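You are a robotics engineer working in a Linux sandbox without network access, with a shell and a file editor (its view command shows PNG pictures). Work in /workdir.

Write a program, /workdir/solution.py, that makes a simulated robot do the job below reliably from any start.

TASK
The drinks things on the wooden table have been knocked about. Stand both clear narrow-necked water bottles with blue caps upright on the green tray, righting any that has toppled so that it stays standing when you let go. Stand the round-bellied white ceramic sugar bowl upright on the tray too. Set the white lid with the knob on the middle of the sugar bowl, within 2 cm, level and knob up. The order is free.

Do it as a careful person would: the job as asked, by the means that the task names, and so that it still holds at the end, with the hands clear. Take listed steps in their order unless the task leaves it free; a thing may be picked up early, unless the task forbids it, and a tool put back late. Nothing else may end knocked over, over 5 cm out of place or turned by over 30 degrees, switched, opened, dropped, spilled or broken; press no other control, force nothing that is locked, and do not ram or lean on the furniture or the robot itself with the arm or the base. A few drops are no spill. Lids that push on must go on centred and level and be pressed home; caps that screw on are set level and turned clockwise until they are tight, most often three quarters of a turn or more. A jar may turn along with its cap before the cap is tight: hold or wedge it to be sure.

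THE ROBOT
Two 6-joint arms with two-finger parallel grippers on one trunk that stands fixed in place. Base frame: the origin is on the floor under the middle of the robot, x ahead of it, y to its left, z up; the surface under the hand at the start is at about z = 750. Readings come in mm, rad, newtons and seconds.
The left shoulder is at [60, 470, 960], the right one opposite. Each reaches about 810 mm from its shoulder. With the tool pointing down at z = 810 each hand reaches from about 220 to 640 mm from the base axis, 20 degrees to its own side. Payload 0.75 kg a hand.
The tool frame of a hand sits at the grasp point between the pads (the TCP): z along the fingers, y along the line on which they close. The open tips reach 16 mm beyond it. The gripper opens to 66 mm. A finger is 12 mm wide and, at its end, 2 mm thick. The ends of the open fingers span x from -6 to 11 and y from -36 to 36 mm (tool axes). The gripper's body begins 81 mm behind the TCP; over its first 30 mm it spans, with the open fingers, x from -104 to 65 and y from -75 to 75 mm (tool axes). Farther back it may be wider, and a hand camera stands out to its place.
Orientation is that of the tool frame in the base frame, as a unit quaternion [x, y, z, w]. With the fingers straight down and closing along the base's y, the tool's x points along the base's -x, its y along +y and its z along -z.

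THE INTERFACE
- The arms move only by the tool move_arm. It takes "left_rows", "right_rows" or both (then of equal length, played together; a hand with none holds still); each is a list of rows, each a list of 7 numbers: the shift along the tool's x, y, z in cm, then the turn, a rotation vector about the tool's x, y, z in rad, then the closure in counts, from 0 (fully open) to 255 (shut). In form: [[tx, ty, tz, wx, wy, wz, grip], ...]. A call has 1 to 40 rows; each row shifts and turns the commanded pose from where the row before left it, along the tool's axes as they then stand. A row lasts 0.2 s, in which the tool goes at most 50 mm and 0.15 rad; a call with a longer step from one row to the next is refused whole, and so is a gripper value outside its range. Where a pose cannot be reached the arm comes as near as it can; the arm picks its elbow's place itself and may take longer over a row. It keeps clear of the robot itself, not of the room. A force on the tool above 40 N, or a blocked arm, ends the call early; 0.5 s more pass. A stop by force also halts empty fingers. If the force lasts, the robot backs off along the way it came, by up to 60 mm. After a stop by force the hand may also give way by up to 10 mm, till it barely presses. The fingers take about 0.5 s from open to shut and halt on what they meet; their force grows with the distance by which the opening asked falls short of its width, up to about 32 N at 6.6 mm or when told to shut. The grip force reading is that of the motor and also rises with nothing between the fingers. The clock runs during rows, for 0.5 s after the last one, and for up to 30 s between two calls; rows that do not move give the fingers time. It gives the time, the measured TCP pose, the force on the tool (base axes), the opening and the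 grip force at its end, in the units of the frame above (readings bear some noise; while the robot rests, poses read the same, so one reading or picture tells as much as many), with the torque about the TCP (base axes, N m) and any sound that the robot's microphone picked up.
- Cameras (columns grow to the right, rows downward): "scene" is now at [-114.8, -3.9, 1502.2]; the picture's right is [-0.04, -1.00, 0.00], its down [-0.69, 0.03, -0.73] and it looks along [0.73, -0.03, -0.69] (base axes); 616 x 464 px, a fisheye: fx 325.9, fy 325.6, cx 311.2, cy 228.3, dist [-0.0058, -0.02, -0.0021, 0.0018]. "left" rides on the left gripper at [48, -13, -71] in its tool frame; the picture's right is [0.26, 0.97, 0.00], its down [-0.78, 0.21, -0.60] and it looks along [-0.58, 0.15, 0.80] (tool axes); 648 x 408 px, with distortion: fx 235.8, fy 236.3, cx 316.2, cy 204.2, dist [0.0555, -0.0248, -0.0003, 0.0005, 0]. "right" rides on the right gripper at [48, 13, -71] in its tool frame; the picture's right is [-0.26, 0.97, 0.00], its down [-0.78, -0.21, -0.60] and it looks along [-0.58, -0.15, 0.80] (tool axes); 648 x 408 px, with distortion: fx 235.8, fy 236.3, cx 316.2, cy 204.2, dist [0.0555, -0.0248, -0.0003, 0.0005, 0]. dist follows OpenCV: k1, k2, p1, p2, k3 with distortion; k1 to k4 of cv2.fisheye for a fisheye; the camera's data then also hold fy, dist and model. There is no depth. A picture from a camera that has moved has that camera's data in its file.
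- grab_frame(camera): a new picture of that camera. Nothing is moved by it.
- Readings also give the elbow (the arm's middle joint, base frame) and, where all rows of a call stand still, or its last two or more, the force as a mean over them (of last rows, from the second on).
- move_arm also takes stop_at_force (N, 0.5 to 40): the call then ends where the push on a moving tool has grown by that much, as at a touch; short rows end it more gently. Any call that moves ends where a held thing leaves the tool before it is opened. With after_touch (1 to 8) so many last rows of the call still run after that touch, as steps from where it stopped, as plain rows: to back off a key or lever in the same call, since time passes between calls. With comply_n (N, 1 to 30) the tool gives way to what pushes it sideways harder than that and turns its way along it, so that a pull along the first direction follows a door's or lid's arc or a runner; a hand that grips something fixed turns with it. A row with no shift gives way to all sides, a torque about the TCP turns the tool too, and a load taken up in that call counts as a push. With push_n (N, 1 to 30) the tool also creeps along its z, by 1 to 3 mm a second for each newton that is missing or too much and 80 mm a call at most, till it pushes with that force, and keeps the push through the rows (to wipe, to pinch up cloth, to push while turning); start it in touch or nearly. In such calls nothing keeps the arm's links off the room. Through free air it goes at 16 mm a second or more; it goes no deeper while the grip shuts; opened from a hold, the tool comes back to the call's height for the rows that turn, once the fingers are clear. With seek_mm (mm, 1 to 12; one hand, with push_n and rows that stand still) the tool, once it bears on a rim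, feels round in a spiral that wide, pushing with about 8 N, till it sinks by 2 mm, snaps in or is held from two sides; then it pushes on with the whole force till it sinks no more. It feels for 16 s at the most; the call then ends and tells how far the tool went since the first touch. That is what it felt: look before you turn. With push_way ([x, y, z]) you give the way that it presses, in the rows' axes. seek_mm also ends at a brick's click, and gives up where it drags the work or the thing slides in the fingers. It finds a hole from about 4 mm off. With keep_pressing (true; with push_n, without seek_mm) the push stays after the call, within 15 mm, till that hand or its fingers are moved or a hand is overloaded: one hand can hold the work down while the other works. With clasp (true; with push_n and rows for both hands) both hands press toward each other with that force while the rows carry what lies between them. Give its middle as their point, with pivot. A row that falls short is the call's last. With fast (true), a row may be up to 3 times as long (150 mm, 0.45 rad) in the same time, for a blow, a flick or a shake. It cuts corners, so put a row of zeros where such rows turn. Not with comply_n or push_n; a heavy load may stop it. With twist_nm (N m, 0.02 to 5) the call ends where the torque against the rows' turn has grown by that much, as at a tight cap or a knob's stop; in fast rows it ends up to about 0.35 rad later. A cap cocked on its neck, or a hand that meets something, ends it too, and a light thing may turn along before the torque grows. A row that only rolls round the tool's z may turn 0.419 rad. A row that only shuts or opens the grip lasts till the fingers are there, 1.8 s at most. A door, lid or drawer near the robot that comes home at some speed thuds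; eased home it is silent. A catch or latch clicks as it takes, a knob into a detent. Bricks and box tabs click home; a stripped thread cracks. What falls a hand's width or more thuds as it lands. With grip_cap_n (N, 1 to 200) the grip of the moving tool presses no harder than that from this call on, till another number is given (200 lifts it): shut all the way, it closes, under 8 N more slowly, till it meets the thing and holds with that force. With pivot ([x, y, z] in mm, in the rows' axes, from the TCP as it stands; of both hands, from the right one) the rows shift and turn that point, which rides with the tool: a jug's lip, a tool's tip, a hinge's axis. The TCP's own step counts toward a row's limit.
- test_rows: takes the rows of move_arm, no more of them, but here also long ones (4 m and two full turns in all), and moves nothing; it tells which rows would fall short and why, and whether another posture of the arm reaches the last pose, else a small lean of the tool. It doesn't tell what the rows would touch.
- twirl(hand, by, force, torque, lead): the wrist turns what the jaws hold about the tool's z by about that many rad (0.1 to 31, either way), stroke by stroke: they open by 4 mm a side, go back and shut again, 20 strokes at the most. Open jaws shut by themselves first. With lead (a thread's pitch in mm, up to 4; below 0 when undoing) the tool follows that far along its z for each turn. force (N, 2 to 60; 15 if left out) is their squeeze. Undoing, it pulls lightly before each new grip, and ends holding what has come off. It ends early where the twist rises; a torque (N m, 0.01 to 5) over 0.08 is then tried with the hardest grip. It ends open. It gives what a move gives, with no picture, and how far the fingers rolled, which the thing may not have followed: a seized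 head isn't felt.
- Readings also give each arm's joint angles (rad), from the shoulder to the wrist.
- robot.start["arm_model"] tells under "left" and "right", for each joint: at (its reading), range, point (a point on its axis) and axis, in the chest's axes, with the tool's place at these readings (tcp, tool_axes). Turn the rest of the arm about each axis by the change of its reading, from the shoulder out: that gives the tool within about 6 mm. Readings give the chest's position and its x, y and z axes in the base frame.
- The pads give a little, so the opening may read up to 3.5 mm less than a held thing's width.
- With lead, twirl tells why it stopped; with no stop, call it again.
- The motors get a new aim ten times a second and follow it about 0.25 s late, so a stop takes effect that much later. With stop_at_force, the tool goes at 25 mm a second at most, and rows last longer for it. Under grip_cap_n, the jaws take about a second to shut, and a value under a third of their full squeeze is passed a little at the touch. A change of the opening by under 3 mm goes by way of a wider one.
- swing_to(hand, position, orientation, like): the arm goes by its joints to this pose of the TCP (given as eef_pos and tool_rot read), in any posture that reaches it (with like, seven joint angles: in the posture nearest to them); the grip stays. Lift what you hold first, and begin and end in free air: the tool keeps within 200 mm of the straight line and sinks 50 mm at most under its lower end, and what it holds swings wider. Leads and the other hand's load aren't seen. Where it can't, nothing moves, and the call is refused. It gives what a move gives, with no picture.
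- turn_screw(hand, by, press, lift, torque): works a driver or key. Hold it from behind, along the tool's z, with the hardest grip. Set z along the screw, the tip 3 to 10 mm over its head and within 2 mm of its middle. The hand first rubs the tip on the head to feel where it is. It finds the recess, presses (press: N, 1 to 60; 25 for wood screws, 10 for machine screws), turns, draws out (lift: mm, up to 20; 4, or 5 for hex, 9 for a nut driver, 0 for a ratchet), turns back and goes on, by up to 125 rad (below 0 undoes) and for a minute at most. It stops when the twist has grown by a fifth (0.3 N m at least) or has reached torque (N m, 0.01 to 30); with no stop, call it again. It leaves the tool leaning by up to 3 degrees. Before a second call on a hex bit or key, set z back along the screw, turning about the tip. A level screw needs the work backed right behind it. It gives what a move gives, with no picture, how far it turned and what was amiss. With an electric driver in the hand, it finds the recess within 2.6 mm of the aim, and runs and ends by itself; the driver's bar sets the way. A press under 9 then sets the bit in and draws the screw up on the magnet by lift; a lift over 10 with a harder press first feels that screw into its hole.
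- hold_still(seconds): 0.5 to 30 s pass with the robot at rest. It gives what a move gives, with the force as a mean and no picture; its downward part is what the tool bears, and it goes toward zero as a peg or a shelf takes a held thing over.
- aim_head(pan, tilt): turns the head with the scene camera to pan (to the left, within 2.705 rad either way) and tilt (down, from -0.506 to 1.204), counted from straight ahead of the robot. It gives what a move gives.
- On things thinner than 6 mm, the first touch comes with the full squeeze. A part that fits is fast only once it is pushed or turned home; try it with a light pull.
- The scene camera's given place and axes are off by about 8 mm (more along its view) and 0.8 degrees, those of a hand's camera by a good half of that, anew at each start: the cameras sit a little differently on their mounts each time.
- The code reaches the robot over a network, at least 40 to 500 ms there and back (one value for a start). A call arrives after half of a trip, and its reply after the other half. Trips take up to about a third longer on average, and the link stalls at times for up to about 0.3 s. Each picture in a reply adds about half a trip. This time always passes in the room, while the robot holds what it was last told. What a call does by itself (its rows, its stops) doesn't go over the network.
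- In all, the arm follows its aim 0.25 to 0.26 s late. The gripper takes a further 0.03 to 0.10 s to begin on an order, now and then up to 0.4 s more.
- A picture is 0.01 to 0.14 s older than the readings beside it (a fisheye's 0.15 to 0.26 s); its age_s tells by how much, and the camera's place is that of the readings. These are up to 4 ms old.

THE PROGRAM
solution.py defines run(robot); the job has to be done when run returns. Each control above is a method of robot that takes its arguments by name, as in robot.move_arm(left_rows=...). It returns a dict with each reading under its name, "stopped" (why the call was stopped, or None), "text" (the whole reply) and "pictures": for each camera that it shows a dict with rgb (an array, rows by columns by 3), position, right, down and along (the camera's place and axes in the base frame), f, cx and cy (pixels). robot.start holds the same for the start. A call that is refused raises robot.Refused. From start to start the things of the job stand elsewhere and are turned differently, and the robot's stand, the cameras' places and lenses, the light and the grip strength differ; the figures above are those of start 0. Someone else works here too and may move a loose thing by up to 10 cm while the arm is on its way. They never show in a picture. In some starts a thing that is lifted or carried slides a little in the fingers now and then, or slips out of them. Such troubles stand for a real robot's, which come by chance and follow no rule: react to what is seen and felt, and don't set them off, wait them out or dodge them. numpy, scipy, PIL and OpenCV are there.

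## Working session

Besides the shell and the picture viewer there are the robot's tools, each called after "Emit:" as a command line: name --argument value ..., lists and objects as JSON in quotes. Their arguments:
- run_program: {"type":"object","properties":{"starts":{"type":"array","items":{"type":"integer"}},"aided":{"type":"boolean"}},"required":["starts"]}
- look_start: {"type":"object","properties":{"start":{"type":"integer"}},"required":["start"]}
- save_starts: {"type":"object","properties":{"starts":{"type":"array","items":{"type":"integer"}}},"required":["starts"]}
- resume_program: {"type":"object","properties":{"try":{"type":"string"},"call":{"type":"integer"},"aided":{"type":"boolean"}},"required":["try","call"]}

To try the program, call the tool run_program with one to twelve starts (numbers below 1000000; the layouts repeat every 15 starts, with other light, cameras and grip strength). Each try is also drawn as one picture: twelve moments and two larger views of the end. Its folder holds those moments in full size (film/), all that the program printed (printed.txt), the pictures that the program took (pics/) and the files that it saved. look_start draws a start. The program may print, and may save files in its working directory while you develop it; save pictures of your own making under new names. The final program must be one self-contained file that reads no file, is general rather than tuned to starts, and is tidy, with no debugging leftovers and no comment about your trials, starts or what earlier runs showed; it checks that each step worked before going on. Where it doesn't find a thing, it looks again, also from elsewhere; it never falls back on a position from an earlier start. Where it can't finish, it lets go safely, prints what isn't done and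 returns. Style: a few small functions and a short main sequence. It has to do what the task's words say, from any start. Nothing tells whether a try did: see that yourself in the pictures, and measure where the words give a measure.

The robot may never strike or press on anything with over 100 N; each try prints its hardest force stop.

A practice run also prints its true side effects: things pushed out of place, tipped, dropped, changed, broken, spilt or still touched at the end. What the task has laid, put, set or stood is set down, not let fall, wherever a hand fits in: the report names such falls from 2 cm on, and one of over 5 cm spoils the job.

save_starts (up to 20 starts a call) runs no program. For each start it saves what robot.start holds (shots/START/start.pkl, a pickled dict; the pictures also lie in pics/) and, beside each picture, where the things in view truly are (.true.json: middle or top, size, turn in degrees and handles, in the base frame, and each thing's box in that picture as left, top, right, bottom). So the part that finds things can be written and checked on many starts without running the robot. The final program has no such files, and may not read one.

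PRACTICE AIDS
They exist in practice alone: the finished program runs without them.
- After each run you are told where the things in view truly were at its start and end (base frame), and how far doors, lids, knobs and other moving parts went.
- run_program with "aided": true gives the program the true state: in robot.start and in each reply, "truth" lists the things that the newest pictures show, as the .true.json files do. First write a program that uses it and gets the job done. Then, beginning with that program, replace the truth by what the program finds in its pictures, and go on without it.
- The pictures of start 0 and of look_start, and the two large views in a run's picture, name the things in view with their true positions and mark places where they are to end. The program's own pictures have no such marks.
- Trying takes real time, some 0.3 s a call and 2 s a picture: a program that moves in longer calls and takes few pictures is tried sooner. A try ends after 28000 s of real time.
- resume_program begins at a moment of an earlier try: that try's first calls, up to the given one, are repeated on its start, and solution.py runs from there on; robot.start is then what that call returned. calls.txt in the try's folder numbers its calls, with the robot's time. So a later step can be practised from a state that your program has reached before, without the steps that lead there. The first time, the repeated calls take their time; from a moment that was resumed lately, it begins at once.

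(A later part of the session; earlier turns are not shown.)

Emit:
run_program --starts '[700,701,702,703,704,705,706,707,708,709,710,711]'

```text
start 700: the program ran to its end; ended at 850 s after 428 calls; force stops 0; side effects: none; picture: runs/034_start700/film.png
truly, at the start (base frame, mm): water bottle middle [343.0, -49.0, 782.0], turned 2.0 degrees; canteen tray top [664.0, 148.0, 754.0], turned -7.0 degrees; water bottle middle [318.0, -188.0, 856.0], turned -96.0 degrees; sugar bowl middle [315.0, 279.0, 782.0], turned 28.0 degrees; sugar bowl lid middle [351.0, 98.0, 768.0], turned -90.0 degrees; lid middle [318.0, -188.0, 960.0], turned -96.0 degrees; lid middle [347.0, -153.0, 782.0], turned 2.0 degrees; cup lid middle [478.0, -190.0, 765.0], turned -68.0 degrees; cup lid middle [478.0, -190.0, 759.0], turned 75.0 degrees; cup lid middle [481.0, -252.0, 782.0], turned -161.0 degrees; paper cup middle [270.0, 540.0, 805.0], turned -110.0 degrees; cup lid middle [478.0, -285.0, 759.0], turned 123.0 degrees; cup lid middle [567.0, -216.0, 771.0], turned -166.0 degrees; cup lid middle [609.0, -133.0, 765.0], turned -143.0 degrees; cup lid middle [609.0, -133.0, 759.0], turned 141.0 degrees; cup lid middle [582.0, -274.0, 799.0], turned -157.0 degrees
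truly, at the end (base frame, mm): water bottle middle [537.0, 96.0, 860.0], turned -16.0 degrees; canteen tray top [664.0, 148.0, 754.0], turned -7.0 degrees; water bottle middle [698.0, 215.0, 860.0], turned -43.0 degrees; sugar bowl middle [556.0, 226.0, 786.0], turned 27.0 degrees; sugar bowl lid middle [557.0, 226.0, 830.0], turned -68.0 degrees; paper cup middle [270.0, 540.0, 805.0], turned -110.0 degrees; small basket lid middle [500.0, 746.0, 1036.0], turned -88.0 degrees; small lidded basket middle [500.0, 746.0, 992.0], turned -88.0 degrees; medium basket lid middle [500.0, 738.0, 948.0], turned -94.0 degrees; cup lid middle [478.0, -485.0, 765.0], turned -110.0 degrees; paper cup middle [250.0, 700.0, 805.0], turned -90.0 degrees; cup lid middle [478.0, -485.0, 759.0], turned -83.0 degrees; medium lidded basket middle [500.0, 738.0, 898.0], turned -94.0 degrees; cup lid middle [507.0, -578.0, 782.0], turned -75.0 degrees; cup lid middle [560.0, -510.0, 801.0], turned -154.0 degrees; near box clip middle [624.0, 602.0, 911.0], turned to -0.0 degrees (shut 0.0, open 100.0)
truly, parts that move: near box clip turns from 0 (shut) to 100 (open) degrees: -0 at the start, -0 to -0 on the way, -0 at the end
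Trying again: the bowl is not where it was
Trying again: the bottle is not in the right hand

start 701: the program ran to its end; ended at 740 s after 378 calls; force stops 0; side effects: none; picture: runs/034_start701/film.png
truly, at the start (base frame, mm): water bottle middle [416.0, -50.0, 782.0], turned -170.0 degrees; canteen tray top [714.0, 215.0, 754.0], turned -176.0 degrees; water bottle middle [366.0, -139.0, 856.0], turned 165.0 degrees; sugar bowl middle [300.0, 385.0, 782.0], turned -44.0 degrees; sugar bowl lid middle [401.0, 100.0, 768.0], turned -91.0 degrees; lid middle [366.0, -139.0, 960.0], turned 165.0 degrees; lid middle [435.0, -152.0, 782.0], turned -170.0 degrees; paper cup middle [320.0, 540.0, 805.0], turned -110.0 degrees; cup lid middle [528.0, -190.0, 765.0], turned -68.0 degrees; cup lid middle [528.0, -190.0, 759.0], turned 75.0 degrees; cup lid middle [531.0, -252.0, 782.0], turned -161.0 degrees; cup lid middle [528.0, -285.0, 759.0], turned 123.0 degrees
truly, at the end (base frame, mm): water bottle middle [607.0, 135.0, 860.0], turned 71.0 degrees; canteen tray top [714.0, 215.0, 754.0], turned -176.0 degrees; water bottle middle [739.0, 280.0, 860.0], turned -135.0 degrees; sugar bowl middle [593.0, 268.0, 786.0], turned -47.0 degrees; sugar bowl lid middle [594.0, 267.0, 830.0], turned -64.0 degrees; paper cup middle [320.0, 540.0, 805.0], turned -110.0 degrees; small basket lid middle [550.0, 746.0, 1036.0], turned -88.0 degrees; small lidded basket middle [550.0, 746.0, 992.0], turned -88.0 degrees; paper cup middle [300.0, 700.0, 805.0], turned -90.0 degrees; medium basket lid middle [550.0, 738.0, 948.0], turned -94.0 degrees; cup lid middle [528.0, -485.0, 765.0], turned -110.0 degrees; cup lid middle [528.0,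 -485.0, 759.0], turned -83.0 degrees; medium lidded basket middle [550.0, 738.0, 898.0], turned -94.0 degrees; cup lid middle [557.0, -578.0, 782.0], turned -75.0 degrees
truly, parts that move: near box clip turns from 0 (shut) to 100 (open) degrees: -0 at the start, -0 to -0 on the way, -0 at the end

start 702: the program ran to its end; ended at 999 s after 448 calls; force stops 0; side effects: none; picture: runs/034_start702/film.png
truly, at the start (base frame, mm): water bottle middle [347.0, -49.0, 781.0], turned 3.0 degrees; canteen tray top [660.0, 206.0, 754.0], turned -105.0 degrees; water bottle middle [305.0, -133.0, 856.0], turned -105.0 degrees; sugar bowl middle [274.0, 417.0, 782.0], turned 68.0 degrees; sugar bowl lid middle [351.0, 98.0, 768.0], turned -90.0 degrees; lid middle [305.0, -133.0, 960.0], turned -105.0 degrees; lid middle [352.0, -153.0, 781.0], turned 3.0 degrees; paper cup middle [270.0, 540.0, 805.0], turned -110.0 degrees; cup lid middle [478.0, -190.0, 765.0], turned -68.0 degrees; cup lid middle [478.0, -190.0, 759.0], turned 75.0 degrees; cup lid middle [481.0, -252.0, 782.0], turned -161.0 degrees; cup lid middle [609.0, -133.0, 765.0], turned -143.0 degrees; cup lid middle [567.0, -216.0, 771.0], turned -166.0 degrees; cup lid middle [609.0, -133.0, 759.0], turned 141.0 degrees; cup lid middle [478.0, -285.0, 759.0], turned 123.0 degrees; near box clip middle [624.0, 602.0, 911.0], turned to -0.0 degrees (shut 0.0, open 100.0)
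truly, at the end (base frame, mm): water bottle middle [697.0, 311.0, 860.0], turned 114.0 degrees; canteen tray top [660.0, 206.0, 754.0], turned -105.0 degrees; water bottle middle [598.0, 216.0, 860.0], turned -61.0 degrees; sugar bowl middle [629.0, 346.0, 786.0], turned 77.0 degrees; sugar bowl lid middle [630.0, 346.0, 830.0], turned -55.0 degrees; paper cup middle [270.0, 540.0, 805.0], turned -110.0 degrees; small basket lid middle [500.0, 746.0, 1036.0], turned -88.0 degrees; small lidded basket middle [500.0, 746.0, 992.0], turned -88.0 degrees; medium basket lid middle [500.0, 738.0, 948.0], turned -94.0 degrees; cup lid middle [478.0, -485.0, 765.0], turned -110.0 degrees; cup lid middle [478.0, -485.0, 759.0], turned -83.0 degrees; cup lid middle [507.0, -578.0, 782.0], turned -75.0 degrees; cup lid middle [560.0, -510.0, 801.0], turned -154.0 degrees; cup lid middle [478.0, -601.0, 759.0], turned -41.0 degrees; paper cup middle [250.0, 700.0, 805.0], turned -90.0 degrees; medium lidded basket middle [500.0, 738.0, 898.0], turned -94.0 degrees
truly, parts that move: near box clip turns from 0 (shut) to 100 (open) degrees: -0 at the start, -0 to -0 on the way, -0 at the end

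start 703: the program ran to its end; ended at 801 s after 405 calls; force stops 0; side effects: none; picture: runs/034_start703/film.png
truly, at the start (base frame, mm): water bottle middle [340.0, 0.0, 782.0], turned 1.0 degrees; canteen tray top [591.0, 245.0, 754.0], turned -89.0 degrees; water bottle middle [300.0, -200.0, 856.0], turned 179.0 degrees; sugar bowl middle [282.0, 337.0, 782.0], turned 120.0 degrees; sugar bowl lid middle [351.0, 148.0, 768.0], turned -90.0 degrees; lid middle [300.0, -200.0, 960.0], turned 179.0 degrees; lid middle [343.0, -103.0, 782.0], turned 1.0 degrees; cup lid middle [478.0, -140.0, 765.0], turned -68.0 degrees; cup lid middle [478.0, -140.0, 759.0], turned 75.0 degrees; paper cup middle [270.0, 590.0, 805.0], turned -110.0 degrees; cup lid middle [481.0, -202.0, 782.0], turned -161.0 degrees; cup lid middle [478.0, -235.0, 759.0], turned 123.0 degrees; cup lid middle [567.0, -166.0, 771.0], turned -166.0 degrees; cup lid middle [609.0, -83.0, 765.0], turned -143.0 degrees; canteen tray middle [591.0, 245.0, 761.0], turned -89.0 degrees; cup lid middle [609.0, -83.0, 759.0], turned 141.0 degrees
truly, at the end (base frame, mm): water bottle middle [536.0, 219.0, 860.0], turned 86.0 degrees; canteen tray top [591.0, 245.0, 754.0], turned -89.0 degrees; water bottle middle [668.0, 374.0, 860.0], turned -112.0 degrees; sugar bowl middle [528.0, 360.0, 786.0], turned 137.0 degrees; sugar bowl lid middle [529.0, 359.0, 830.0], turned -60.0 degrees; paper cup middle [270.0, 590.0, 805.0], turned -110.0 degrees; lid middle [536.0, 219.0, 964.0], turned 86.0 degrees; small basket lid middle [500.0, 796.0, 1036.0], turned -88.0 degrees; small lidded basket middle [500.0, 796.0, 992.0], turned -88.0 degrees; cup lid middle [478.0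, -435.0, 765.0], turned -110.0 degrees; cup lid middle [507.0, -528.0, 782.0], turned -75.0 degrees; cup lid middle [478.0, -435.0, 759.0], turned -83.0 degrees; lid middle [668.0, 374.0, 964.0], turned -112.0 degrees; medium basket lid middle [500.0, 788.0, 948.0], turned -94.0 degrees; cup lid middle [478.0, -551.0, 759.0], turned -41.0 degrees; cup lid middle [560.0, -460.0, 801.0], turned -154.0 degrees
truly, parts that move: near box clip turns from 0 (shut) to 100 (open) degrees: -0 at the start, -0 to -0 on the way, -0 at the end
Trying again: the left arm stopped short: stopped in row 6 (left hand): the held thing left the tool; the commanded pose is now the measured one
Trying again: the left arm stopped short: stopped in row 7 (left hand): the held thing left the tool; the commanded pose is now the measured one

start 704: the program ran to its end; ended at 722 s after 397 calls; force stops 0; side effects: none; picture: runs/034_start704/film.png
truly, at the start (base frame, mm): water bottle middle [340.0, -100.0, 782.0], turned 1.0 degrees; canteen tray top [691.0, 201.0, 754.0], turned -1.0 degrees; water bottle middle [298.0, -360.0, 856.0], turned -89.0 degrees; sugar bowl middle [303.0, 251.0, 782.0], turned 119.0 degrees; sugar bowl lid middle [351.0, 48.0, 768.0], turned -90.0 degrees; lid middle [298.0, -360.0, 960.0], turned -89.0 degrees; lid middle [343.0, -203.0, 782.0], turned 1.0 degrees; paper cup middle [270.0, 490.0, 805.0], turned -110.0 degrees; cup lid middle [478.0, -240.0, 765.0], turned -68.0 degrees; cup lid middle [478.0, -240.0, 759.0], turned 75.0 degrees; cup lid middle [481.0, -302.0, 782.0], turned -161.0 degrees; canteen tray middle [691.0, 201.0, 761.0], turned -1.0 degrees; near box clip middle [624.0, 552.0, 911.0],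 turned to -0.0 degrees (shut 0.0, open 100.0)
truly, at the end (base frame, mm): water bottle middle [573.0, 131.0, 860.0], turned 70.0 degrees; canteen tray top [691.0, 201.0, 754.0], turned -1.0 degrees; water bottle middle [719.0, 261.0, 860.0], turned -5.0 degrees; sugar bowl middle [575.0, 264.0, 786.0], turned 134.0 degrees; sugar bowl lid middle [574.0, 264.0, 830.0], turned -60.0 degrees; small basket lid middle [500.0, 696.0, 1036.0], turned -88.0 degrees; paper cup middle [270.0, 490.0, 805.0], turned -110.0 degrees; small lidded basket middle [500.0, 696.0, 992.0], turned -88.0 degrees; medium basket lid middle [500.0, 688.0, 948.0], turned -94.0 degrees; paper cup middle [250.0, 650.0, 805.0], turned -90.0 degrees; medium lidded basket middle [500.0, 688.0, 898.0], turned -94.0 degrees; near box clip middle [624.0, 552.0, 911.0], turned to -0.0 degrees (shut 0.0, open 100.0); cup lid middle [478.0, -535.0, 765.0], turned -110.0 degrees; large basket lid middle [500.0, 680.0, 849.0], turned -87.0 degrees; cup lid middle [478.0, -535.0, 759.0], turned -83.0 degrees; cup lid middle [560.0, -560.0, 801.0], turned -154.0 degrees
truly, parts that move: near box clip turns from 0 (shut) to 100 (open) degrees: -0 at the start, -0 to -0 on the way, -0 at the end

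start 705: the program ran to its end; ended at 677 s after 364 calls; force stops 0; side effects: none; picture: runs/034_start705/film.png
truly, at the start (base frame, mm): water bottle middle [340.0, -50.0, 782.0], turned 1.0 degrees; canteen tray top [702.0, 209.0, 754.0], turned 96.0 degrees; water bottle middle [314.0, -265.0, 856.0], turned 145.0 degrees; sugar bowl middle [409.0, 275.0, 782.0], turned -71.0 degrees; sugar bowl lid middle [351.0, 98.0, 768.0], turned -90.0 degrees; lid middle [314.0, -265.0, 960.0], turned 145.0 degrees; lid middle [343.0, -153.0, 782.0], turned 1.0 degrees; near box clip middle [624.0, 602.0, 911.0], turned to -0.0 degrees (shut 0.0, open 100.0); paper cup middle [270.0, 540.0, 805.0], turned -110.0 degrees; cup lid middle [478.0, -190.0, 765.0], turned -68.0 degrees; cup lid middle [478.0, -190.0, 759.0], turned 75.0 degrees; small basket lid middle [500.0, 746.0, 1036.0], turned -88.0 degrees; cup lid middle [481.0, -252.0, 782.0], turned -161.0 degrees; small lidded basket middle [500.0, 746.0, 992.0], turned -88.0 degrees; medium basket lid middle [500.0, 738.0, 948.0], turned -94.0 degrees; power bank middle [772.0, 512.0, 930.0], turned -163.0 degrees
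truly, at the end (base frame, mm): water bottle middle [642.0, 202.0, 860.0], turned 102.0 degrees; canteen tray top [702.0, 209.0, 754.0], turned 96.0 degrees; water bottle middle [739.0, 339.0, 860.0], turned -146.0 degrees; sugar bowl middle [613.0, 331.0, 786.0], turned -56.0 degrees; sugar bowl lid middle [614.0, 330.0, 830.0], turned -54.0 degrees; paper cup middle [270.0, 540.0, 805.0], turned -110.0 degrees; small basket lid middle [500.0, 746.0, 1036.0], turned -88.0 degrees; small lidded basket middle [500.0, 746.0, 992.0], turned -88.0 degrees; medium basket lid middle [500.0, 738.0, 948.0], turned -94.0 degrees; cup lid middle [478.0, -485.0, 765.0], turned -110.0 degrees; paper cup middle [250.0, 700.0, 805.0], turned -90.0 degrees; cup lid middle [478.0, -485.0, 759.0], turned -83.0 degrees; cup lid middle [507.0, -578.0, 782.0], turned -75.0 degrees; medium lidded basket middle [500.0, 738.0, 898.0], turned -94.0 degrees; cup lid middle [560.0, -510.0, 801.0], turned -154.0 degrees; near box clip middle [624.0, 602.0, 911.0], turned to -0.0 degrees (shut 0.0, open 100.0)
truly, parts that move: near box clip turns from 0 (shut) to 100 (open) degrees: -0 at the start, -0 to -0 on the way, -0 at the end

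start 706: the program ran to its end; ended at 672 s after 356 calls; force stops 0; side effects: none; picture: runs/034_start706/film.png
truly, at the start (base frame, mm): water bottle middle [340.0, -50.0, 782.0], turned 1.0 degrees; canteen tray top [582.0, 230.0, 754.0], turned 90.0 degrees; water bottle middle [281.0, -176.0, 856.0], turned 42.0 degrees; sugar bowl middle [308.0, 323.0, 782.0], turned 153.0 degrees; sugar bowl lid middle [351.0, 98.0, 768.0], turned -90.0 degrees; lid middle [281.0, -176.0, 960.0], turned 42.0 degrees; lid middle [343.0, -153.0, 782.0], turned 1.0 degrees; cup lid middle [478.0, -190.0, 765.0], turned -68.0 degrees; cup lid middle [478.0, -190.0, 759.0], turned 75.0 degrees; cup lid middle [481.0, -252.0, 782.0], turned -161.0 degrees; cup lid middle [609.0, -133.0, 765.0], turned -143.0 degrees; paper cup middle [270.0, 540.0, 805.0], turned -110.0 degrees; cup lid middle [567.0, -216.0, 771.0], turned -166.0 degrees; cup lid middle [609.0, -133.0, 759.0], turned 141.0 degrees; cup lid middle [478.0, -285.0, 759.0], turned 123.0 degrees; cup lid middle [582.0, -274.0, 799.0], turned -157.0 degrees
truly, at the end (base frame, mm): water bottle middle [518.0, 220.0, 860.0], turned 105.0 degrees; canteen tray top [582.0, 230.0, 754.0], turned 90.0 degrees; water bottle middle [656.0, 364.0, 860.0], turned 103.0 degrees; sugar bowl middle [518.0, 351.0, 786.0], turned 161.0 degrees; sugar bowl lid middle [518.0, 351.0, 830.0], turned -56.0 degrees; paper cup middle [270.0, 540.0, 805.0], turned -110.0 degrees; small basket lid middle [500.0, 746.0, 1036.0], turned -88.0 degrees; lid middle [518.0, 220.0, 964.0], turned 105.0 degrees; small lidded basket middle [500.0, 746.0, 992.0], turned -88.0 degrees; medium basket lid middle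 [500.0, 738.0, 948.0], turned -94.0 degrees; cup lid middle [478.0, -485.0, 765.0], turned -110.0 degrees; lid middle [656.0, 364.0, 964.0], turned 103.0 degrees; paper cup middle [250.0, 700.0, 805.0], turned -90.0 degrees; cup lid middle [478.0, -485.0, 759.0], turned -83.0 degrees; medium lidded basket middle [500.0, 738.0, 898.0], turned -94.0 degrees; near box clip middle [624.0, 602.0, 911.0], turned to -0.0 degrees (shut 0.0, open 100.0)
truly, parts that move: near box clip turns from 0 (shut) to 100 (open) degrees: -0 at the start, -0 to -0 on the way, -0 at the end

start 707: the program ran to its end; ended at 725 s after 387 calls; force stops 0; side effects: none; picture: runs/034_start707/film.png
truly, at the start (base frame, mm): water bottle middle [340.0, -100.0, 782.0], turned 1.0 degrees; canteen tray top [656.0, 150.0, 754.0], turned 97.0 degrees; water bottle middle [284.0, -326.0, 856.0], turned 180.0 degrees; sugar bowl middle [353.0, 312.0, 782.0], turned 93.0 degrees; sugar bowl lid middle [351.0, 48.0, 768.0], turned -90.0 degrees; lid middle [343.0, -203.0, 782.0], turned 1.0 degrees; lid middle [284.0, -326.0, 960.0], turned 179.0 degrees; cup lid middle [478.0, -240.0, 765.0], turned -68.0 degrees; cup lid middle [478.0, -240.0, 759.0], turned 75.0 degrees; cup lid middle [481.0, -302.0, 782.0], turned -161.0 degrees; paper cup middle [270.0, 490.0, 805.0], turned -110.0 degrees; cup lid middle [609.0, -183.0, 765.0], turned -143.0 degrees; cup lid middle [609.0, -183.0, 759.0], turned 141.0 degrees; cup lid middle [567.0, -266.0, 771.0], turned -166.0 degrees; cup lid middle [478.0, -335.0, 759.0], turned 123.0 degrees; cup lid middle [582.0, -324.0, 799.0], turned -157.0 degrees
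truly, at the end (base frame, mm): water bottle middle [599.0, 124.0, 860.0], turned 99.0 degrees; canteen tray top [656.0, 150.0, 754.0], turned 97.0 degrees; water bottle middle [720.0, 288.0, 860.0], turned -104.0 degrees; sugar bowl middle [572.0, 263.0, 786.0], turned 119.0 degrees; sugar bowl lid middle [574.0, 262.0, 830.0], turned -61.0 degrees; small basket lid middle [500.0, 696.0, 1036.0], turned -88.0 degrees; paper cup middle [270.0, 490.0, 805.0], turned -110.0 degrees; small lidded basket middle [500.0, 696.0, 992.0], turned -88.0 degrees; medium basket lid middle [500.0, 688.0, 948.0], turned -94.0 degrees; paper cup middle [250.0, 650.0, 805.0], turned -90.0 degrees; medium lidded basket middle [500.0, 688.0, 898.0], turned -94.0 degrees; near box clip middle [624.0, 552.0, 911.0], turned to -0.0 degrees (shut 0.0, open 100.0); large basket lid middle [500.0, 680.0, 849.0], turned -87.0 degrees; cup lid middle [478.0, -535.0, 765.0], turned -110.0 degrees; cup lid middle [478.0, -535.0, 759.0], turned -83.0 degrees; cup lid middle [481.0, -302.0, 782.0], turned -161.0 degrees
truly, parts that move: near box clip turns from 0 (shut) to 100 (open) degrees: -0 at the start, -0 to -0 on the way, -0 at the end
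Trying again: the bowl is not where it was

start 708: the program ran to its end; ended at 805 s after 379 calls; force stops 0; side effects: none; picture: runs/034_start708/film.png
truly, at the start (base frame, mm): water bottle middle [340.0, -100.0, 782.0], turned 1.0 degrees; canteen tray top [679.0, 165.0, 754.0], turned 14.0 degrees; water bottle middle [241.0, -334.0, 856.0], turned -161.0 degrees; sugar bowl middle [280.0, 215.0, 782.0], turned 166.0 degrees; sugar bowl lid middle [351.0, 48.0, 768.0], turned -90.0 degrees; lid middle [241.0, -334.0, 960.0], turned -161.0 degrees; lid middle [343.0, -203.0, 782.0], turned 1.0 degrees; paper cup middle [270.0, 490.0, 805.0], turned -110.0 degrees; cup lid middle [478.0, -240.0, 765.0], turned -68.0 degrees; cup lid middle [478.0, -240.0, 759.0], turned 75.0 degrees; cup lid middle [481.0, -302.0, 782.0], turned -161.0 degrees; near box clip middle [624.0, 552.0, 911.0], turned to -0.0 degrees (shut 0.0, open 100.0); canteen tray middle [679.0, 165.0, 761.0], turned 14.0 degrees; cup lid middle [609.0, -183.0, 765.0], turned -143.0 degrees; cup lid middle [567.0, -266.0, 771.0], turned -166.0 degrees; cup lid middle [478.0, -335.0, 759.0], turned 123.0 degrees
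truly, at the end (base frame, mm): water bottle middle [653.0, 109.0, 860.0], turned 104.0 degrees; canteen tray top [679.0, 165.0, 754.0], turned 14.0 degrees; water bottle middle [690.0, 238.0, 860.0], turned -96.0 degrees; sugar bowl middle [551.0, 204.0, 786.0], turned -175.0 degrees; sugar bowl lid middle [552.0, 204.0, 830.0], turned -65.0 degrees; small basket lid middle [500.0, 696.0, 1036.0], turned -88.0 degrees; small lidded basket middle [500.0, 696.0, 992.0], turned -88.0 degrees; paper cup middle [270.0, 490.0, 805.0], turned -110.0 degrees; medium basket lid middle [500.0, 688.0, 948.0], turned -94.0 degrees; paper cup middle [250.0, 650.0, 805.0], turned -90.0 degrees; medium lidded basket middle [500.0, 688.0, 898.0], turned -94.0 degrees; near box clip middle [624.0, 552.0, 911.0], turned to -0.0 degrees (shut 0.0, open 100.0); large basket lid middle [500.0, 680.0, 849.0], turned -87.0 degrees; cup lid middle [478.0, -535.0, 765.0], turned -110.0 degrees; cup lid middle [478.0, -535.0, 759.0], turned -83.0 degrees; cup lid middle [560.0, -560.0, 801.0], turned -154.0 degrees
truly, parts that move: near box clip turns from 0 (shut) to 100 (open) degrees: -0 at the start, -0 to -0 on the way, -0 at the end

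start 709: the program ran to its end; ended at 715 s after 363 calls; force stops 0; side effects: none; picture: runs/034_start709/film.png
truly, at the start (base frame, mm): water bottle middle [340.0, 0.0, 782.0], turned 1.0 degrees; canteen tray top [576.0, 266.0, 754.0], turned -88.0 degrees; water bottle middle [235.0, -287.0, 856.0], turned 144.0 degrees; sugar bowl middle [316.0, 372.0, 782.0], turned -84.0 degrees; sugar bowl lid middle [351.0, 148.0, 768.0], turned -90.0 degrees; lid middle [343.0, -103.0, 782.0], turned 1.0 degrees; lid middle [235.0, -287.0, 960.0], turned 144.0 degrees; cup lid middle [478.0, -140.0, 765.0], turned -68.0 degrees; cup lid middle [478.0, -140.0, 759.0], turned 75.0 degrees; paper cup middle [270.0, 590.0, 805.0], turned -110.0 degrees; cup lid middle [481.0, -202.0, 782.0], turned -161.0 degrees; canteen tray middle [576.0, 266.0, 761.0], turned -88.0 degrees; cup lid middle [478.0, -235.0, 759.0], turned 123.0 degrees; near box clip middle [624.0, 652.0, 911.0], turned to -0.0 degrees (shut 0.0, open 100.0); cup lid middle [567.0, -166.0, 771.0], turned -166.0 degrees; cup lid middle [609.0, -83.0, 765.0], turned -143.0 degrees
truly, at the end (base frame, mm): water bottle middle [508.0, 260.0, 860.0], turned 74.0 degrees; canteen tray top [577.0, 266.0, 754.0], turned -88.0 degrees; water bottle middle [632.0, 391.0, 860.0], turned -137.0 degrees; sugar bowl middle [506.0, 392.0, 786.0], turned -76.0 degrees; sugar bowl lid middle [507.0, 393.0, 830.0], turned -54.0 degrees; lid middle [508.0, 260.0, 964.0], turned 74.0 degrees; paper cup middle [270.0, 590.0, 805.0], turned -110.0 degrees; lid middle [632.0, 391.0, 964.0], turned -137.0 degrees; small basket lid middle [500.0, 796.0, 1036.0], turned -88.0 degrees; small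 lidded basket middle [500.0, 796.0, 992.0], turned -88.0 degrees; cup lid middle [478.0, -435.0, 765.0], turned -110.0 degrees; cup lid middle [507.0, -528.0, 782.0], turned -75.0 degrees; cup lid middle [478.0, -435.0, 759.0], turned -83.0 degrees; medium basket lid middle [500.0, 788.0, 948.0], turned -94.0 degrees; cup lid middle [478.0, -551.0, 759.0], turned -41.0 degrees; cup lid middle [560.0, -460.0, 801.0], turned -154.0 degrees
truly, parts that move: near box clip turns from 0 (shut) to 100 (open) degrees: -0 at the start, -0 to -0 on the way, -0 at the end

start 710: the program ran to its end; ended at 712 s after 378 calls; force stops 0; side effects: none; picture: runs/034_start710/film.png
truly, at the start (base frame, mm): water bottle middle [340.0, -100.0, 782.0], turned 1.0 degrees; canteen tray top [608.0, 179.0, 754.0], turned -86.0 degrees; water bottle middle [331.0, -347.0, 856.0], turned -164.0 degrees; sugar bowl middle [276.0, 264.0, 782.0], turned -23.0 degrees; sugar bowl lid middle [351.0, 48.0, 768.0], turned -90.0 degrees; lid middle [343.0, -203.0, 782.0], turned 1.0 degrees; lid middle [331.0, -347.0, 960.0], turned -165.0 degrees; cup lid middle [478.0, -240.0, 765.0], turned -68.0 degrees; cup lid middle [478.0, -240.0, 759.0], turned 75.0 degrees; paper cup middle [270.0, 490.0, 805.0], turned -110.0 degrees; cup lid middle [481.0, -302.0, 782.0], turned -161.0 degrees; cup lid middle [609.0, -183.0, 765.0], turned -143.0 degrees; cup lid middle [567.0, -266.0, 771.0], turned -166.0 degrees; cup lid middle [609.0, -183.0, 759.0], turned 141.0 degrees; cup lid middle [478.0, -335.0, 759.0], turned 123.0 degrees; near box clip middle [624.0, 552.0, 911.0], turned to -0.0 degrees (shut 0.0, open 100.0)
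truly, at the end (base frame, mm): water bottle middle [630.0, 200.0, 860.0], turned 108.0 degrees; canteen tray top [608.0, 179.0, 754.0], turned -86.0 degrees; water bottle middle [677.0, 321.0, 860.0], turned -80.0 degrees; sugar bowl middle [534.0, 297.0, 786.0], turned -5.0 degrees; sugar bowl lid middle [533.0, 297.0, 830.0], turned -63.0 degrees; small basket lid middle [500.0, 696.0, 1036.0], turned -88.0 degrees; small lidded basket middle [500.0, 696.0, 992.0], turned -88.0 degrees; paper cup middle [270.0, 490.0, 805.0], turned -110.0 degrees; medium basket lid middle [500.0, 688.0, 948.0], turned -94.0 degrees; paper cup middle [250.0, 650.0, 805.0], turned -90.0 degrees; medium lidded basket middle [500.0, 688.0, 898.0], turned -94.0 degrees; near box clip middle [624.0, 552.0, 911.0], turned to -0.0 degrees (shut 0.0, open 100.0); large basket lid middle [500.0, 680.0, 849.0], turned -87.0 degrees; cup lid middle [478.0, -535.0, 765.0], turned -110.0 degrees; cup lid middle [478.0, -535.0, 759.0], turned -83.0 degrees; cup lid middle [481.0, -302.0, 782.0], turned -161.0 degrees
truly, parts that move: near box clip turns from 0 (shut) to 100 (open) degrees: -0 at the start, -0 to -0 on the way, -0 at the end

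start 711: the program ran to its end; ended at 670 s after 351 calls; force stops 0; side effects: none; picture: runs/034_start711/film.png
truly, at the start (base frame, mm): water bottle middle [340.0, -50.0, 782.0], turned 1.0 degrees; canteen tray top [648.0, 127.0, 754.0], turned -2.0 degrees; water bottle middle [230.0, -199.0, 856.0], turned 146.0 degrees; sugar bowl middle [382.0, 380.0, 782.0], turned 61.0 degrees; sugar bowl lid middle [351.0, 98.0, 768.0], turned -90.0 degrees; lid middle [230.0, -199.0, 960.0], turned 146.0 degrees; lid middle [343.0, -153.0, 782.0], turned 1.0 degrees; cup lid middle [478.0, -190.0, 765.0], turned -68.0 degrees; cup lid middle [478.0, -190.0, 759.0], turned 75.0 degrees; cup lid middle [481.0, -252.0, 782.0], turned -161.0 degrees; paper cup middle [270.0, 540.0, 805.0], turned -110.0 degrees; cup lid middle [478.0, -285.0, 759.0], turned 123.0 degrees; cup lid middle [567.0, -216.0, 771.0], turned -166.0 degrees; cup lid middle [609.0, -133.0, 765.0], turned -143.0 degrees
truly, at the end (base frame, mm): water bottle middle [538.0, 77.0, 860.0], turned 97.0 degrees; canteen tray top [648.0, 127.0, 754.0], turned -2.0 degrees; water bottle middle [681.0, 195.0, 860.0], turned -176.0 degrees; sugar bowl middle [535.0, 200.0, 786.0], turned 41.0 degrees; sugar bowl lid middle [536.0, 200.0, 830.0], turned -73.0 degrees; paper cup middle [270.0, 540.0, 805.0], turned -110.0 degrees; small basket lid middle [500.0, 746.0, 1036.0], turned -88.0 degrees; small lidded basket middle [500.0, 746.0, 992.0], turned -88.0 degrees; medium basket lid middle [500.0, 738.0, 948.0], turned -94.0 degrees; cup lid middle [478.0, -485.0, 765.0], turned -110.0 degrees; paper cup middle [250.0, 700.0, 805.0], turned -90.0 degrees; cup lid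 middle [478.0, -485.0, 759.0], turned -83.0 degrees; medium lidded basket middle [500.0, 738.0, 898.0], turned -94.0 degrees; near box clip middle [624.0, 602.0, 911.0], turned to -0.0 degrees (shut 0.0, open 100.0); cup lid middle [507.0, -578.0, 782.0], turned -75.0 degrees; cup lid middle [560.0, -510.0, 801.0], turned -154.0 degrees
truly, parts that move: near box clip turns from 0 (shut) to 100 (open) degrees: -0 at the start, -0 to -0 on the way, -0 at the end
```

```bash
cd /workdir && md5sum solution.py dev/final_v3.py && wc -l solution.py && ls runs | tail -15 && ls runs/034_start703 runs/034_start700
```

```text
72026d45ecbe98521966d9aa993c30eb  solution.py
72026d45ecbe98521966d9aa993c30eb  dev/final_v3.py
1226 solution.py
033_start603
033_start617
033_start619
034_start700
034_start701
034_start702
034_start703
034_start704
034_start705
034_start706
034_start707
034_start708
034_start709
034_start710
034_start711
runs/034_start700:
calls.txt
film
film.png
pics
printed.txt
solution.py

runs/034_start703:
calls.txt
film
film.png
pics
printed.txt
solution.py
```

```bash
cd /workdir && sed -n 1,420p solution.py
```

```text
"""Stand both water bottles and the sugar bowl on the tray, and put the lid on the bowl.

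Things are found by fitting their known outlines to the pictures. The same outlines calibrate the
cameras and the joints at the start. Each round surveys the table and moves one thing.
Lengths are in mm, angles in rad, places in the base frame.
"""
from contextlib import suppress
from dataclasses import dataclass, replace

import cv2
import numpy as np
from scipy import ndimage
from scipy.spatial.transform import Rotation

TABLE = 750.0
UP = np.array([0.0, 0.0, 1.0])
SHOULDERS = {"left": np.array([60.0, 470.0, 960.0]), "right": np.array([60.0, -470.0, 960.0])}


class Trouble(Exception):
    """A step did not work; the table has to be surveyed again."""


# ---------------------------------------------------------------- geometry

def turn(vector):
    vector = np.asarray(vector, float)
    return Rotation.from_rotvec(vector.reshape(-1, 3)).as_matrix().reshape(*vector.shape, 3)


def unit(v):
    return v / (np.linalg.norm(v, axis=-1, keepdims=True) + 1e-9)


def distances(places, point):
    """Distances as seen from above."""
    return np.linalg.norm((places - point)[..., :2], axis=-1)


def frame(axes=np.eye(3), origin=(0, 0, 0)):
    matrix = np.tile(np.eye(4), (*axes.shape[:-2], 1, 1))
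    matrix[..., :3, :3], matrix[..., :3, 3] = axes, origin
    return matrix


def nudge(six):
    """The frame of a shift and a rotation vector."""
    return frame(turn(six[3:]), six[:3])


def apply(matrix, points):
    return points @ np.swapaxes(matrix[..., :3, :3], -1, -2) + matrix[..., None, :3, 3]


def grid(*ranges):
    return np.stack(np.meshgrid(*ranges, indexing="ij"), -1).astype(float)


def hull_mask(shape, indices):
    """An array that is true within the convex hull of these (row, column) pairs."""
    hull = cv2.convexHull(indices.reshape(-1, 2)[:, ::-1].round().astype(np.int32))
    return cv2.fillConvexPoly(np.zeros(shape, np.uint8), hull, 1) > 0


def solve(misfit, spread, guess, noise, rounds=3):
    """Robust least squares, with a prior of the given spread about zero."""
    x = np.array(guess, float)
    for _ in range(rounds):
        error = misfit(x)
        slopes = np.array([misfit(x + step) - error for step in np.diag(spread / 100)]).T * 100
        move = np.zeros(len(x))
        for _ in range(4):
            weighted = slopes.T / (noise ** 2 + (error + slopes @ move) ** 2) / 4
            move = -np.linalg.solve(weighted @ slopes + np.eye(len(x)), weighted @ error + x / spread)
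        x += move * spread
    return x


# ---------------------------------------------------------------- the things

# Profiles are (radius, height) about a thing's origin: its foot, or the middle of a bottle's cap.
PROFILES = {
    "bowl": [(28.4, 0), (38.6, 16), (43, 26), (44.5, 33), (44, 40), (42, 46), (39.2, 62), (38.5, 65)],
    "lid": [(39.2, 8), (36.5, 11.3)],
    "bottle": [(15.6, -12), (14.9, 5), (13.8, 6.5)],
}
BODIES = {
    "bowl": [(28, 0), (39, 16), (44.5, 33), (39, 65)],
    "lid": [(32, 0), (39, 8), (10, 36)],
    "bottle": [(32, -209.5), (32, -175), (32, -140), (32, -105), (32, -75), (24, -45), (16, -20), (16, 6.5)],
}
COLOURS = {"bowl": "white", "lid": "white", "bottle": "blue", "tray": "green"}
TRAY_HALF, TRAY_FLOOR, TRAY_RIM = np.array([215.0, 160.0]), 4.0, 22.0
BOWL_HEIGHT, LID_SEAT, KNOB = 65.0, 58.0, 31.5
CAP_HEIGHT, BOTTLE_RADIUS, LABEL = 209.5, 32.0, (97.0, 149.0)


def ring(radius, height, count=72):
    a = np.arange(count) * 2 * np.pi / count
    return np.c_[radius * np.cos(a), radius * np.sin(a), np.full(count, height)]


def tray_edge(inset, height):
    corners = ring(53 - inset, height)
    corners[:, :2] += np.where(corners[:, :2] > 0, 1, -1) * (TRAY_HALF - 53)
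    return corners


SHAPES = {kind: np.vstack([ring(*circle) for circle in profile]) for kind, profile in PROFILES.items()}
SHAPES["tray"] = np.vstack([tray_edge(0, TRAY_RIM - 3), tray_edge(17, 2)])


@dataclass(eq=False)
class Thing:
    kind: str
    pose: np.ndarray
    score: float = 0.0

    @property
    def at(self):
        return self.pose[:3, 3]

    @property
    def axis(self):
        return self.pose[:3, 2]

    @property
    def upright(self):
        return self.axis[2] > 0.7

    @property
    def foot(self):
        return self.at + self.axis * BODIES[self.kind][0][1]

    @property
    def body(self):
        """Rings of points on its surface, from the foot up."""
        return apply(self.pose, np.array([ring(*circle, 16) for circle in BODIES[self.kind]]))

    def within(self, outer):
        """The thing, given in this frame, in the frame outside it."""
        return replace(self, pose=outer @ self.pose)


def shifted(thing, six):
    """The thing after a shift and a turn about its origin, both along the base axes."""
    return replace(thing, pose=frame(turn(six[3:]) @ thing.pose[:3, :3], thing.at + six[:3]))


def lying(heading):
    """The axes of a bottle that lies with its cap toward this heading."""
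    return turn(UP * heading) @ turn([0, np.pi / 2, 0])


# ---------------------------------------------------------------- seeing

class View:
    """A picture with its camera's pose and lens, and the part of it that no finger hides."""

    def __init__(self, picture):
        axes = np.array([picture["right"], picture["down"], picture["along"]]).T
        self.picture, self.pose = picture, frame(Rotation.from_matrix(axes).as_matrix(), picture["position"])
        r, g, b = picture["rgb"].astype(np.float32).transpose(2, 0, 1)
        self.layers = {
            "white": np.minimum(r, b),
            "blue": b - 1.4 * r,
            "green": 150 * (g - np.maximum(r, 0.8 * b)) / (g + r + 10),
            "dark": -60 * np.log(np.maximum(r, b) + 30),
            "label": b,
            "wood": (r - b) / (r + b + 20),
            "clear": np.pad(np.ones_like(r)[3:-3, 3:-3], 3),
        }

    def project(self, points, pose=None):
        pose = self.pose if pose is None else pose
        q, k, lens = (points - pose[:3, 3]) @ pose[:3, :3], self.picture["dist"], self.picture
        r = np.hypot(q[..., 0], q[..., 1]) + 1e-9
        if lens["model"] == "fisheye":
            t = np.arctan2(r, q[..., 2])
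            bent = t * np.polyval([*k[::-1], 1], t * t)
        else:
            t = r / np.maximum(q[..., 2], r / 2.2)
            bent = t * np.polyval([k[4], k[1], k[0], 1], t * t)
        return q[..., :2] * (bent / r)[..., None] * [lens["f"], lens["fy"]] + [lens["cx"], lens["cy"]]

    def read(self, layer, pixels):
        mode = "constant" if layer == "clear" else "nearest"
        return ndimage.map_coordinates(self.layers[layer], [pixels[..., 1], pixels[..., 0]], order=1, mode=mode)

    def covered(self, points):
        """The pixels that a convex body covers."""
        return hull_mask(self.layers["clear"].shape, self.project(points)[..., ::-1])

    def hide(self, points):
        self.layers["clear"][ndimage.binary_dilation(self.covered(points), iterations=3)] = 0


@dataclass
class Trace:
    """Points on a model's outline, and the edges in a picture that belong to them."""
    view: View
    points: np.ndarray
    pixels: np.ndarray
    normals: np.ndarray
    visible: float

    def misfit(self, pose, camera=None):
        return ((self.view.project(apply(pose, self.points), camera) - self.pixels) * self.normals).sum(1)


def outline(view, shape, pose, count=64):
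    """Points of a convex shape's outline, running clockwise in the picture, and their tangents."""
    q = apply(np.linalg.inv(view.pose) @ pose, shape)
    flat = q[:, :2] / np.maximum(q[:, 2:], 20)
    hull = cv2.convexHull(flat.astype(np.float32) * 1000, returnPoints=False)[:, 0]
    hull = np.r_[hull, hull[0]]
    way = np.r_[0, np.cumsum(np.linalg.norm(np.diff(flat[hull], axis=0), axis=1) + 1e-9)]
    place = np.interp((np.arange(count) + 0.5) / count * way[-1], way, np.arange(len(hull)))
    start = shape[hull[place.astype(int)]]
    sides = shape[hull[place.astype(int) + 1]] - start
    return start + place[:, None] % 1 * sides, unit(sides)


def trace(view, layer, pose, points, tangents, reach):
    """Look across an outline, this many pixels either way, for the steepest fall of a layer."""
    pixels = view.project(apply(pose, points))
    along = unit(view.project(apply(pose, points + 0.1 * tangents)) - pixels)
    normals = np.c_[along[:, 1], -along[:, 0]]
    steps = np.arange(-reach - 1, reach + 1.1, 0.25)
    values = view.read(layer, pixels[:, None] + steps[:, None] * normals[:, None])
    fall = -4 * ndimage.gaussian_filter1d(values, 3, order=1)[:, 3:-3]
    steepest = fall.argmax(1)
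    edges = pixels + steps[3 + steepest, None] * normals
    clear = (view.read("clear", pixels) > 0.99) & (view.read("clear", edges) > 0.99)
    good = clear & (fall.max(1) > 3.5) & (steepest > 0) & (steepest < fall.shape[1] - 1)
    return Trace(view, points[good], edges[good], normals[good], clear.sum())


def trace_thing(view, thing, reach=2.5):
    return trace(view, COLOURS[thing.kind], thing.pose, *outline(view, SHAPES[thing.kind], thing.pose), reach)


def fit(view, thing, spread, doubt=6.0):
    """Move a thing by up to about `doubt` till its outline lies on the picture's edges.

    `spread` tells how freely it may shift and turn along the base axes. Its score becomes the
    share of its visible outline that has an edge."""
    pixel = np.linalg.norm(thing.at - view.pose[:3, 3]) / view.picture["f"]
    six, spread = np.zeros(6), np.maximum(spread, 1e-4)
    for reach in np.geomspace(max(doubt / pixel, 2.5), 2, 4):
        found = trace_thing(view, shifted(thing, six), reach)
        six = solve(lambda x: found.misfit(shifted(thing, x).pose), spread, six, reach / 5, rounds=2)
    thing = shifted(thing, six)
    close = np.exp(-(found.misfit(thing.pose) / np.hypot(0.7, 1.1 / pixel)) ** 2)
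    return replace(thing, score=close.sum() / max(found.visible, np.clip(32 * pixel, 10, 32)))


def outline_contrast(view, kind, places):
    """How much the outline of a round thing would stand out at each of these places."""
    ray = unit(places - view.pose[:3, 3])[..., None, :]
    across = unit(np.cross(ray, UP))
    a = np.arange(16)[:, None] * np.pi / 8
    outward = np.cos(a) * across + np.sin(a) * np.cross(ray, across)
    profile = np.array(PROFILES[kind])
    extent = np.stack([np.hypot(outward[..., 0], outward[..., 1]), outward[..., 2]], -1) @ profile.T
    circle = profile[extent.argmax(-1)]
    edge = places[..., None, :] + circle[..., :1] * unit(outward * [1, 1, 0]) + circle[..., 1:] * UP
    inner, outer = view.project(edge - 5 * outward), view.project(edge + 5 * outward)
    clear = view.read("clear", inner) * view.read("clear", outer)
    contrast = view.read(COLOURS[kind], inner) - view.read(COLOURS[kind], outer)
    return (np.tanh(contrast / 60) * clear).sum(-1) / np.maximum(clear.sum(-1), 11)


def likely_places(view, kind, places, count):
    """Of a 5 mm grid of places, those where a round thing stands out most."""
    score = np.array([outline_contrast(view, kind, row) for row in places])
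    peaks = (score == ndimage.maximum_filter(score, 5)) & (score > 0.25)
    return places[peaks][np.argsort(-score[peaks])[:count]]


def label_contrast(view, cap, axes):
    """How much a label stands out, for a bottle with its cap here and each of these axes."""
    ray = unit(cap - axes * np.mean(LABEL) - view.pose[:3, 3])
    across = unit(np.cross(axes, ray))
    facing = np.cross(axes, across)

    def brightness(downs, sides):
        down, side = grid(downs, sides).reshape(-1, 2).T[:, :, None, None]
        bulge = np.sqrt(np.maximum(BOTTLE_RADIUS ** 2 - side ** 2, 0))
        return view.read("label", view.project(cap - down * axes + side * across + bulge * facing)).mean(0)

    band, width = np.linspace(LABEL[0] + 5, LABEL[1] - 5, 5), np.linspace(-26, 26, 7)
    around = brightness([LABEL[0] - 12, LABEL[1] + 12], width) + brightness(band, [-40, 40])
    return brightness(band, width) - around / 2


# ---------------------------------------------------------------- finding

ON_TABLE = np.array([10, 10, 0, 0, 0, 0.0])
TABLE_X, TABLE_Y = np.arange(100, 1000, 5.0), np.arange(-650, 650, 5.0)


def table_grid(height):
    return grid(TABLE_X, TABLE_Y, [TABLE + height])[:, :, 0]


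def bare_wood(view):
    """The cells of the table's grid where this view shows wood."""
    pixels = view.project(table_grid(0))
    return ndimage.binary_opening(view.read("wood", pixels) * view.read("clear", pixels) > 0.06)


def best(things, least=0.0):
    return max((thing for thing in things if thing.score > least), key=lambda thing: thing.score, default=None)


def find_near(view, thing, radius):
    """The thing as this view shows it within about `radius` of where it is expected, or None."""
    steps, lift, tilt = np.arange(-radius, radius + 1, 5), radius / 4, 0.15 if thing.kind == "lid" else 0.02
    places = likely_places(view, thing.kind, thing.at + grid(steps, steps, [-lift, 0, lift]), 3)
    guesses = [thing] + [replace(thing, pose=frame(thing.pose[:3, :3], place)) for place in places]
    return best([fit(view, guess, [10, 10, lift, tilt, tilt, 0.05]) for guess in guesses], 0.55)


def find_tray(view):
    green = view.read("green", view.project(table_grid(TRAY_RIM / 2))) > 15
    green = ndimage.binary_opening(green, iterations=3)
    patches, count = ndimage.label(ndimage.binary_dilation(green, iterations=8))
    if not count:
        return None
    largest = np.argwhere(green & (patches == np.bincount(patches[green]).argmax()))
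    (i, j), sides, degrees = cv2.minAreaRect(largest.astype(np.float32))
    yaw = np.radians(degrees + 90 * (sides[0] < sides[1]))
    guess = Thing("tray", frame(turn(UP * yaw), [TABLE_X[0] + 5 * i, TABLE_Y[0] + 5 * j, TABLE]))
    return best([fit(view, guess, [20, 20, 0, 0, 0, 0.1], 20)], 0.3)


def hollowness(view, at, height):
    """How much darker a white thing is inside a circle at this height than on that circle."""
    inside, edge = (view.read("white", view.project(at + ring(radius, height))) for radius in (24, 35))
    return 1 - np.percentile(inside, 30) / np.percentile(edge, 70)


def rate_china(view, kind, place):
    """The bowl or the lid near this place, with a score; unlike heaped things they have wood or tray round them."""
    thing = fit(view, Thing(kind, frame(origin=place)), ON_TABLE)
    edge = apply(thing.pose, outline(view, SHAPES[kind], thing.pose)[0])
    around = view.project(edge + 12 * unit(edge - edge.mean(0)))
    green, wood, clear = (view.read(layer, around) for layer in ("green", "wood", "clear"))
    glare = 0.4 if view.picture["model"] == "fisheye" else 0  # the head may see the wood shine white
    ground = np.select([green > 15, (wood > 0.06) | (clear < 0.5)], [1.3, 1], glare)
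    return replace(thing, score=thing.score * ground.mean())


def find_china(view):
    """The bowl and the lid; a lid that covers the bowl is found on it."""
    bowls, lids = ([rate_china(view, kind, place) for place in likely_places(view, kind, table_grid(0), 6)]
                   for kind in ("bowl", "lid"))
    bowl = best(bowls, 0.55)
    if bowl and hollowness(view, bowl.at, BOWL_HEIGHT) < 0.27:
        return bowl, Thing("lid", frame(origin=bowl.at + UP * LID_SEAT), np.inf)
    return bowl, best([lid for lid in lids if hollowness(view, lid.at, 12) < 0.25], 0.55)


def rate_bottle(view, place, turns):
    """The bottle with its cap near this place and the best of these turns, with a score."""
    bottle = Thing("bottle", frame(turns[0], place))
    for _ in range(2):
        contrast = label_contrast(view, bottle.at, turns[:, :, 2])
        bottle = fit(view, Thing("bottle", frame(turns[contrast.argmax()], bottle.at)), ON_TABLE)
    blue = np.median(view.read("blue", view.project(apply(bottle.pose, ring(8, -3)))))
    beside = np.percentile(view.read("white", view.project(bottle.at + ring(25, 0))), 85)
    rating = contrast.max() / 25 if bottle.upright else min(contrast.max() / 80, (80 / beside) ** 2)
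    return replace(bottle, score=bottle.score * np.clip(blue / 40, 0, 1) * np.clip(rating, 0, 1))


def find_bottles(view):
    """Up to two bottles: a blue cap, with a label below it or beside it."""
    headings = np.array([lying(heading) for heading in np.radians(range(0, 360, 2))])
    found = [rate_bottle(view, place, turns)
             for height, turns in ((CAP_HEIGHT, np.eye(3)[None]), (BOTTLE_RADIUS, headings))
             for place in likely_places(view, "bottle", table_grid(height), 8)]
    bottles = []
    while len(bottles) < 2 and (bottle := best(found, 0.3)):
        bottles.append(bottle)
        found = [other for other in found if not explains(view, bottle, other.at)]
    return bottles


def explains(view, bottle, point):
    """Whether a point appears on this bottle's cap or label."""
    parts = unit(bottle.at - np.c_[[0, *LABEL, np.mean(LABEL)]] * bottle.axis - view.pose[:3, 3])
    angles = np.linalg.norm(np.cross(parts, unit(point - view.pose[:3, 3])), axis=1)
    return (angles * np.linalg.norm(bottle.at - view.pose[:3, 3]) < [18, 32, 32, 32]).any()


# ---------------------------------------------------------------- the arms

# A pose is (heading, reach, height, pitch, roll) about the shoulder; at pitch 0 the fingers point down.
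JOINT_AXES = np.eye(3)[[2, 1, 1, 2, 1, 2]]
LINKS = np.array([[0, 0, 0], [60, 0, 300], [0, 0, 300], [0, 0, 0], [0, 0, 0], [0, 0, 200]])
JOINT_LIMITS = np.array([[-2.5, -1.7, 0.1, -1, -1.7, -2.95], [2.5, 1.15, 2.95, 1, 2.1, 2.95]])
LEADS = np.radians([[-0.15, -0.8, -0.3, 0, -0.15, -0.2], [0.15, 0.4, 0.3, 0, 0.15, 0.2]])
NEAR_ENOUGH = np.radians([0.12, 0.12, 0.17, 1, 0.35, 0.6])
PLAY = np.radians([0.3, 0.2, 0.2, 0.9, 0.4, 0.6])
OPEN, TRAVEL_HEIGHT = 66.2, 1100.0
STRETCH = 556.0  # in a straighter arm the joints' friction reads as a force that stops it
PARKED = np.array([0, 240, 1130, 0.2, 0])
FINGER = np.array([[10, 0, 15.6], [-0.5, 0, 15.6], [10, 2.5, 15.6], [-0.5, 2.5, 15.6], [17.9, 0, -20], [-7.7, 0, -20],
                   [17.9, 12, -20], [-7.7, 12, -20], [27, 0, -55], [-15, 0, -55], [27, 30, -55], [-15, 30, -55]])
FINGER_EDGES = np.array([[[17.87, 44.65, -20], [10.02, 31.6, 15.64]], [[10.02, 33, 15.64], [-0.53, 33, 15.64]],
                         [[-0.53, 33, 15.64], [-7.74, 33, -20]]])


def chain(hand, angles):
    """The tool's frame at these joint angles."""
    tool = frame(origin=SHOULDERS[hand])
    for angle, axis, link in zip(np.moveaxis(angles, -1, 0), JOINT_AXES, LINKS):
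        tool = tool @ frame(turn(angle[..., None] * axis)) @ frame(origin=link)
    return tool
```

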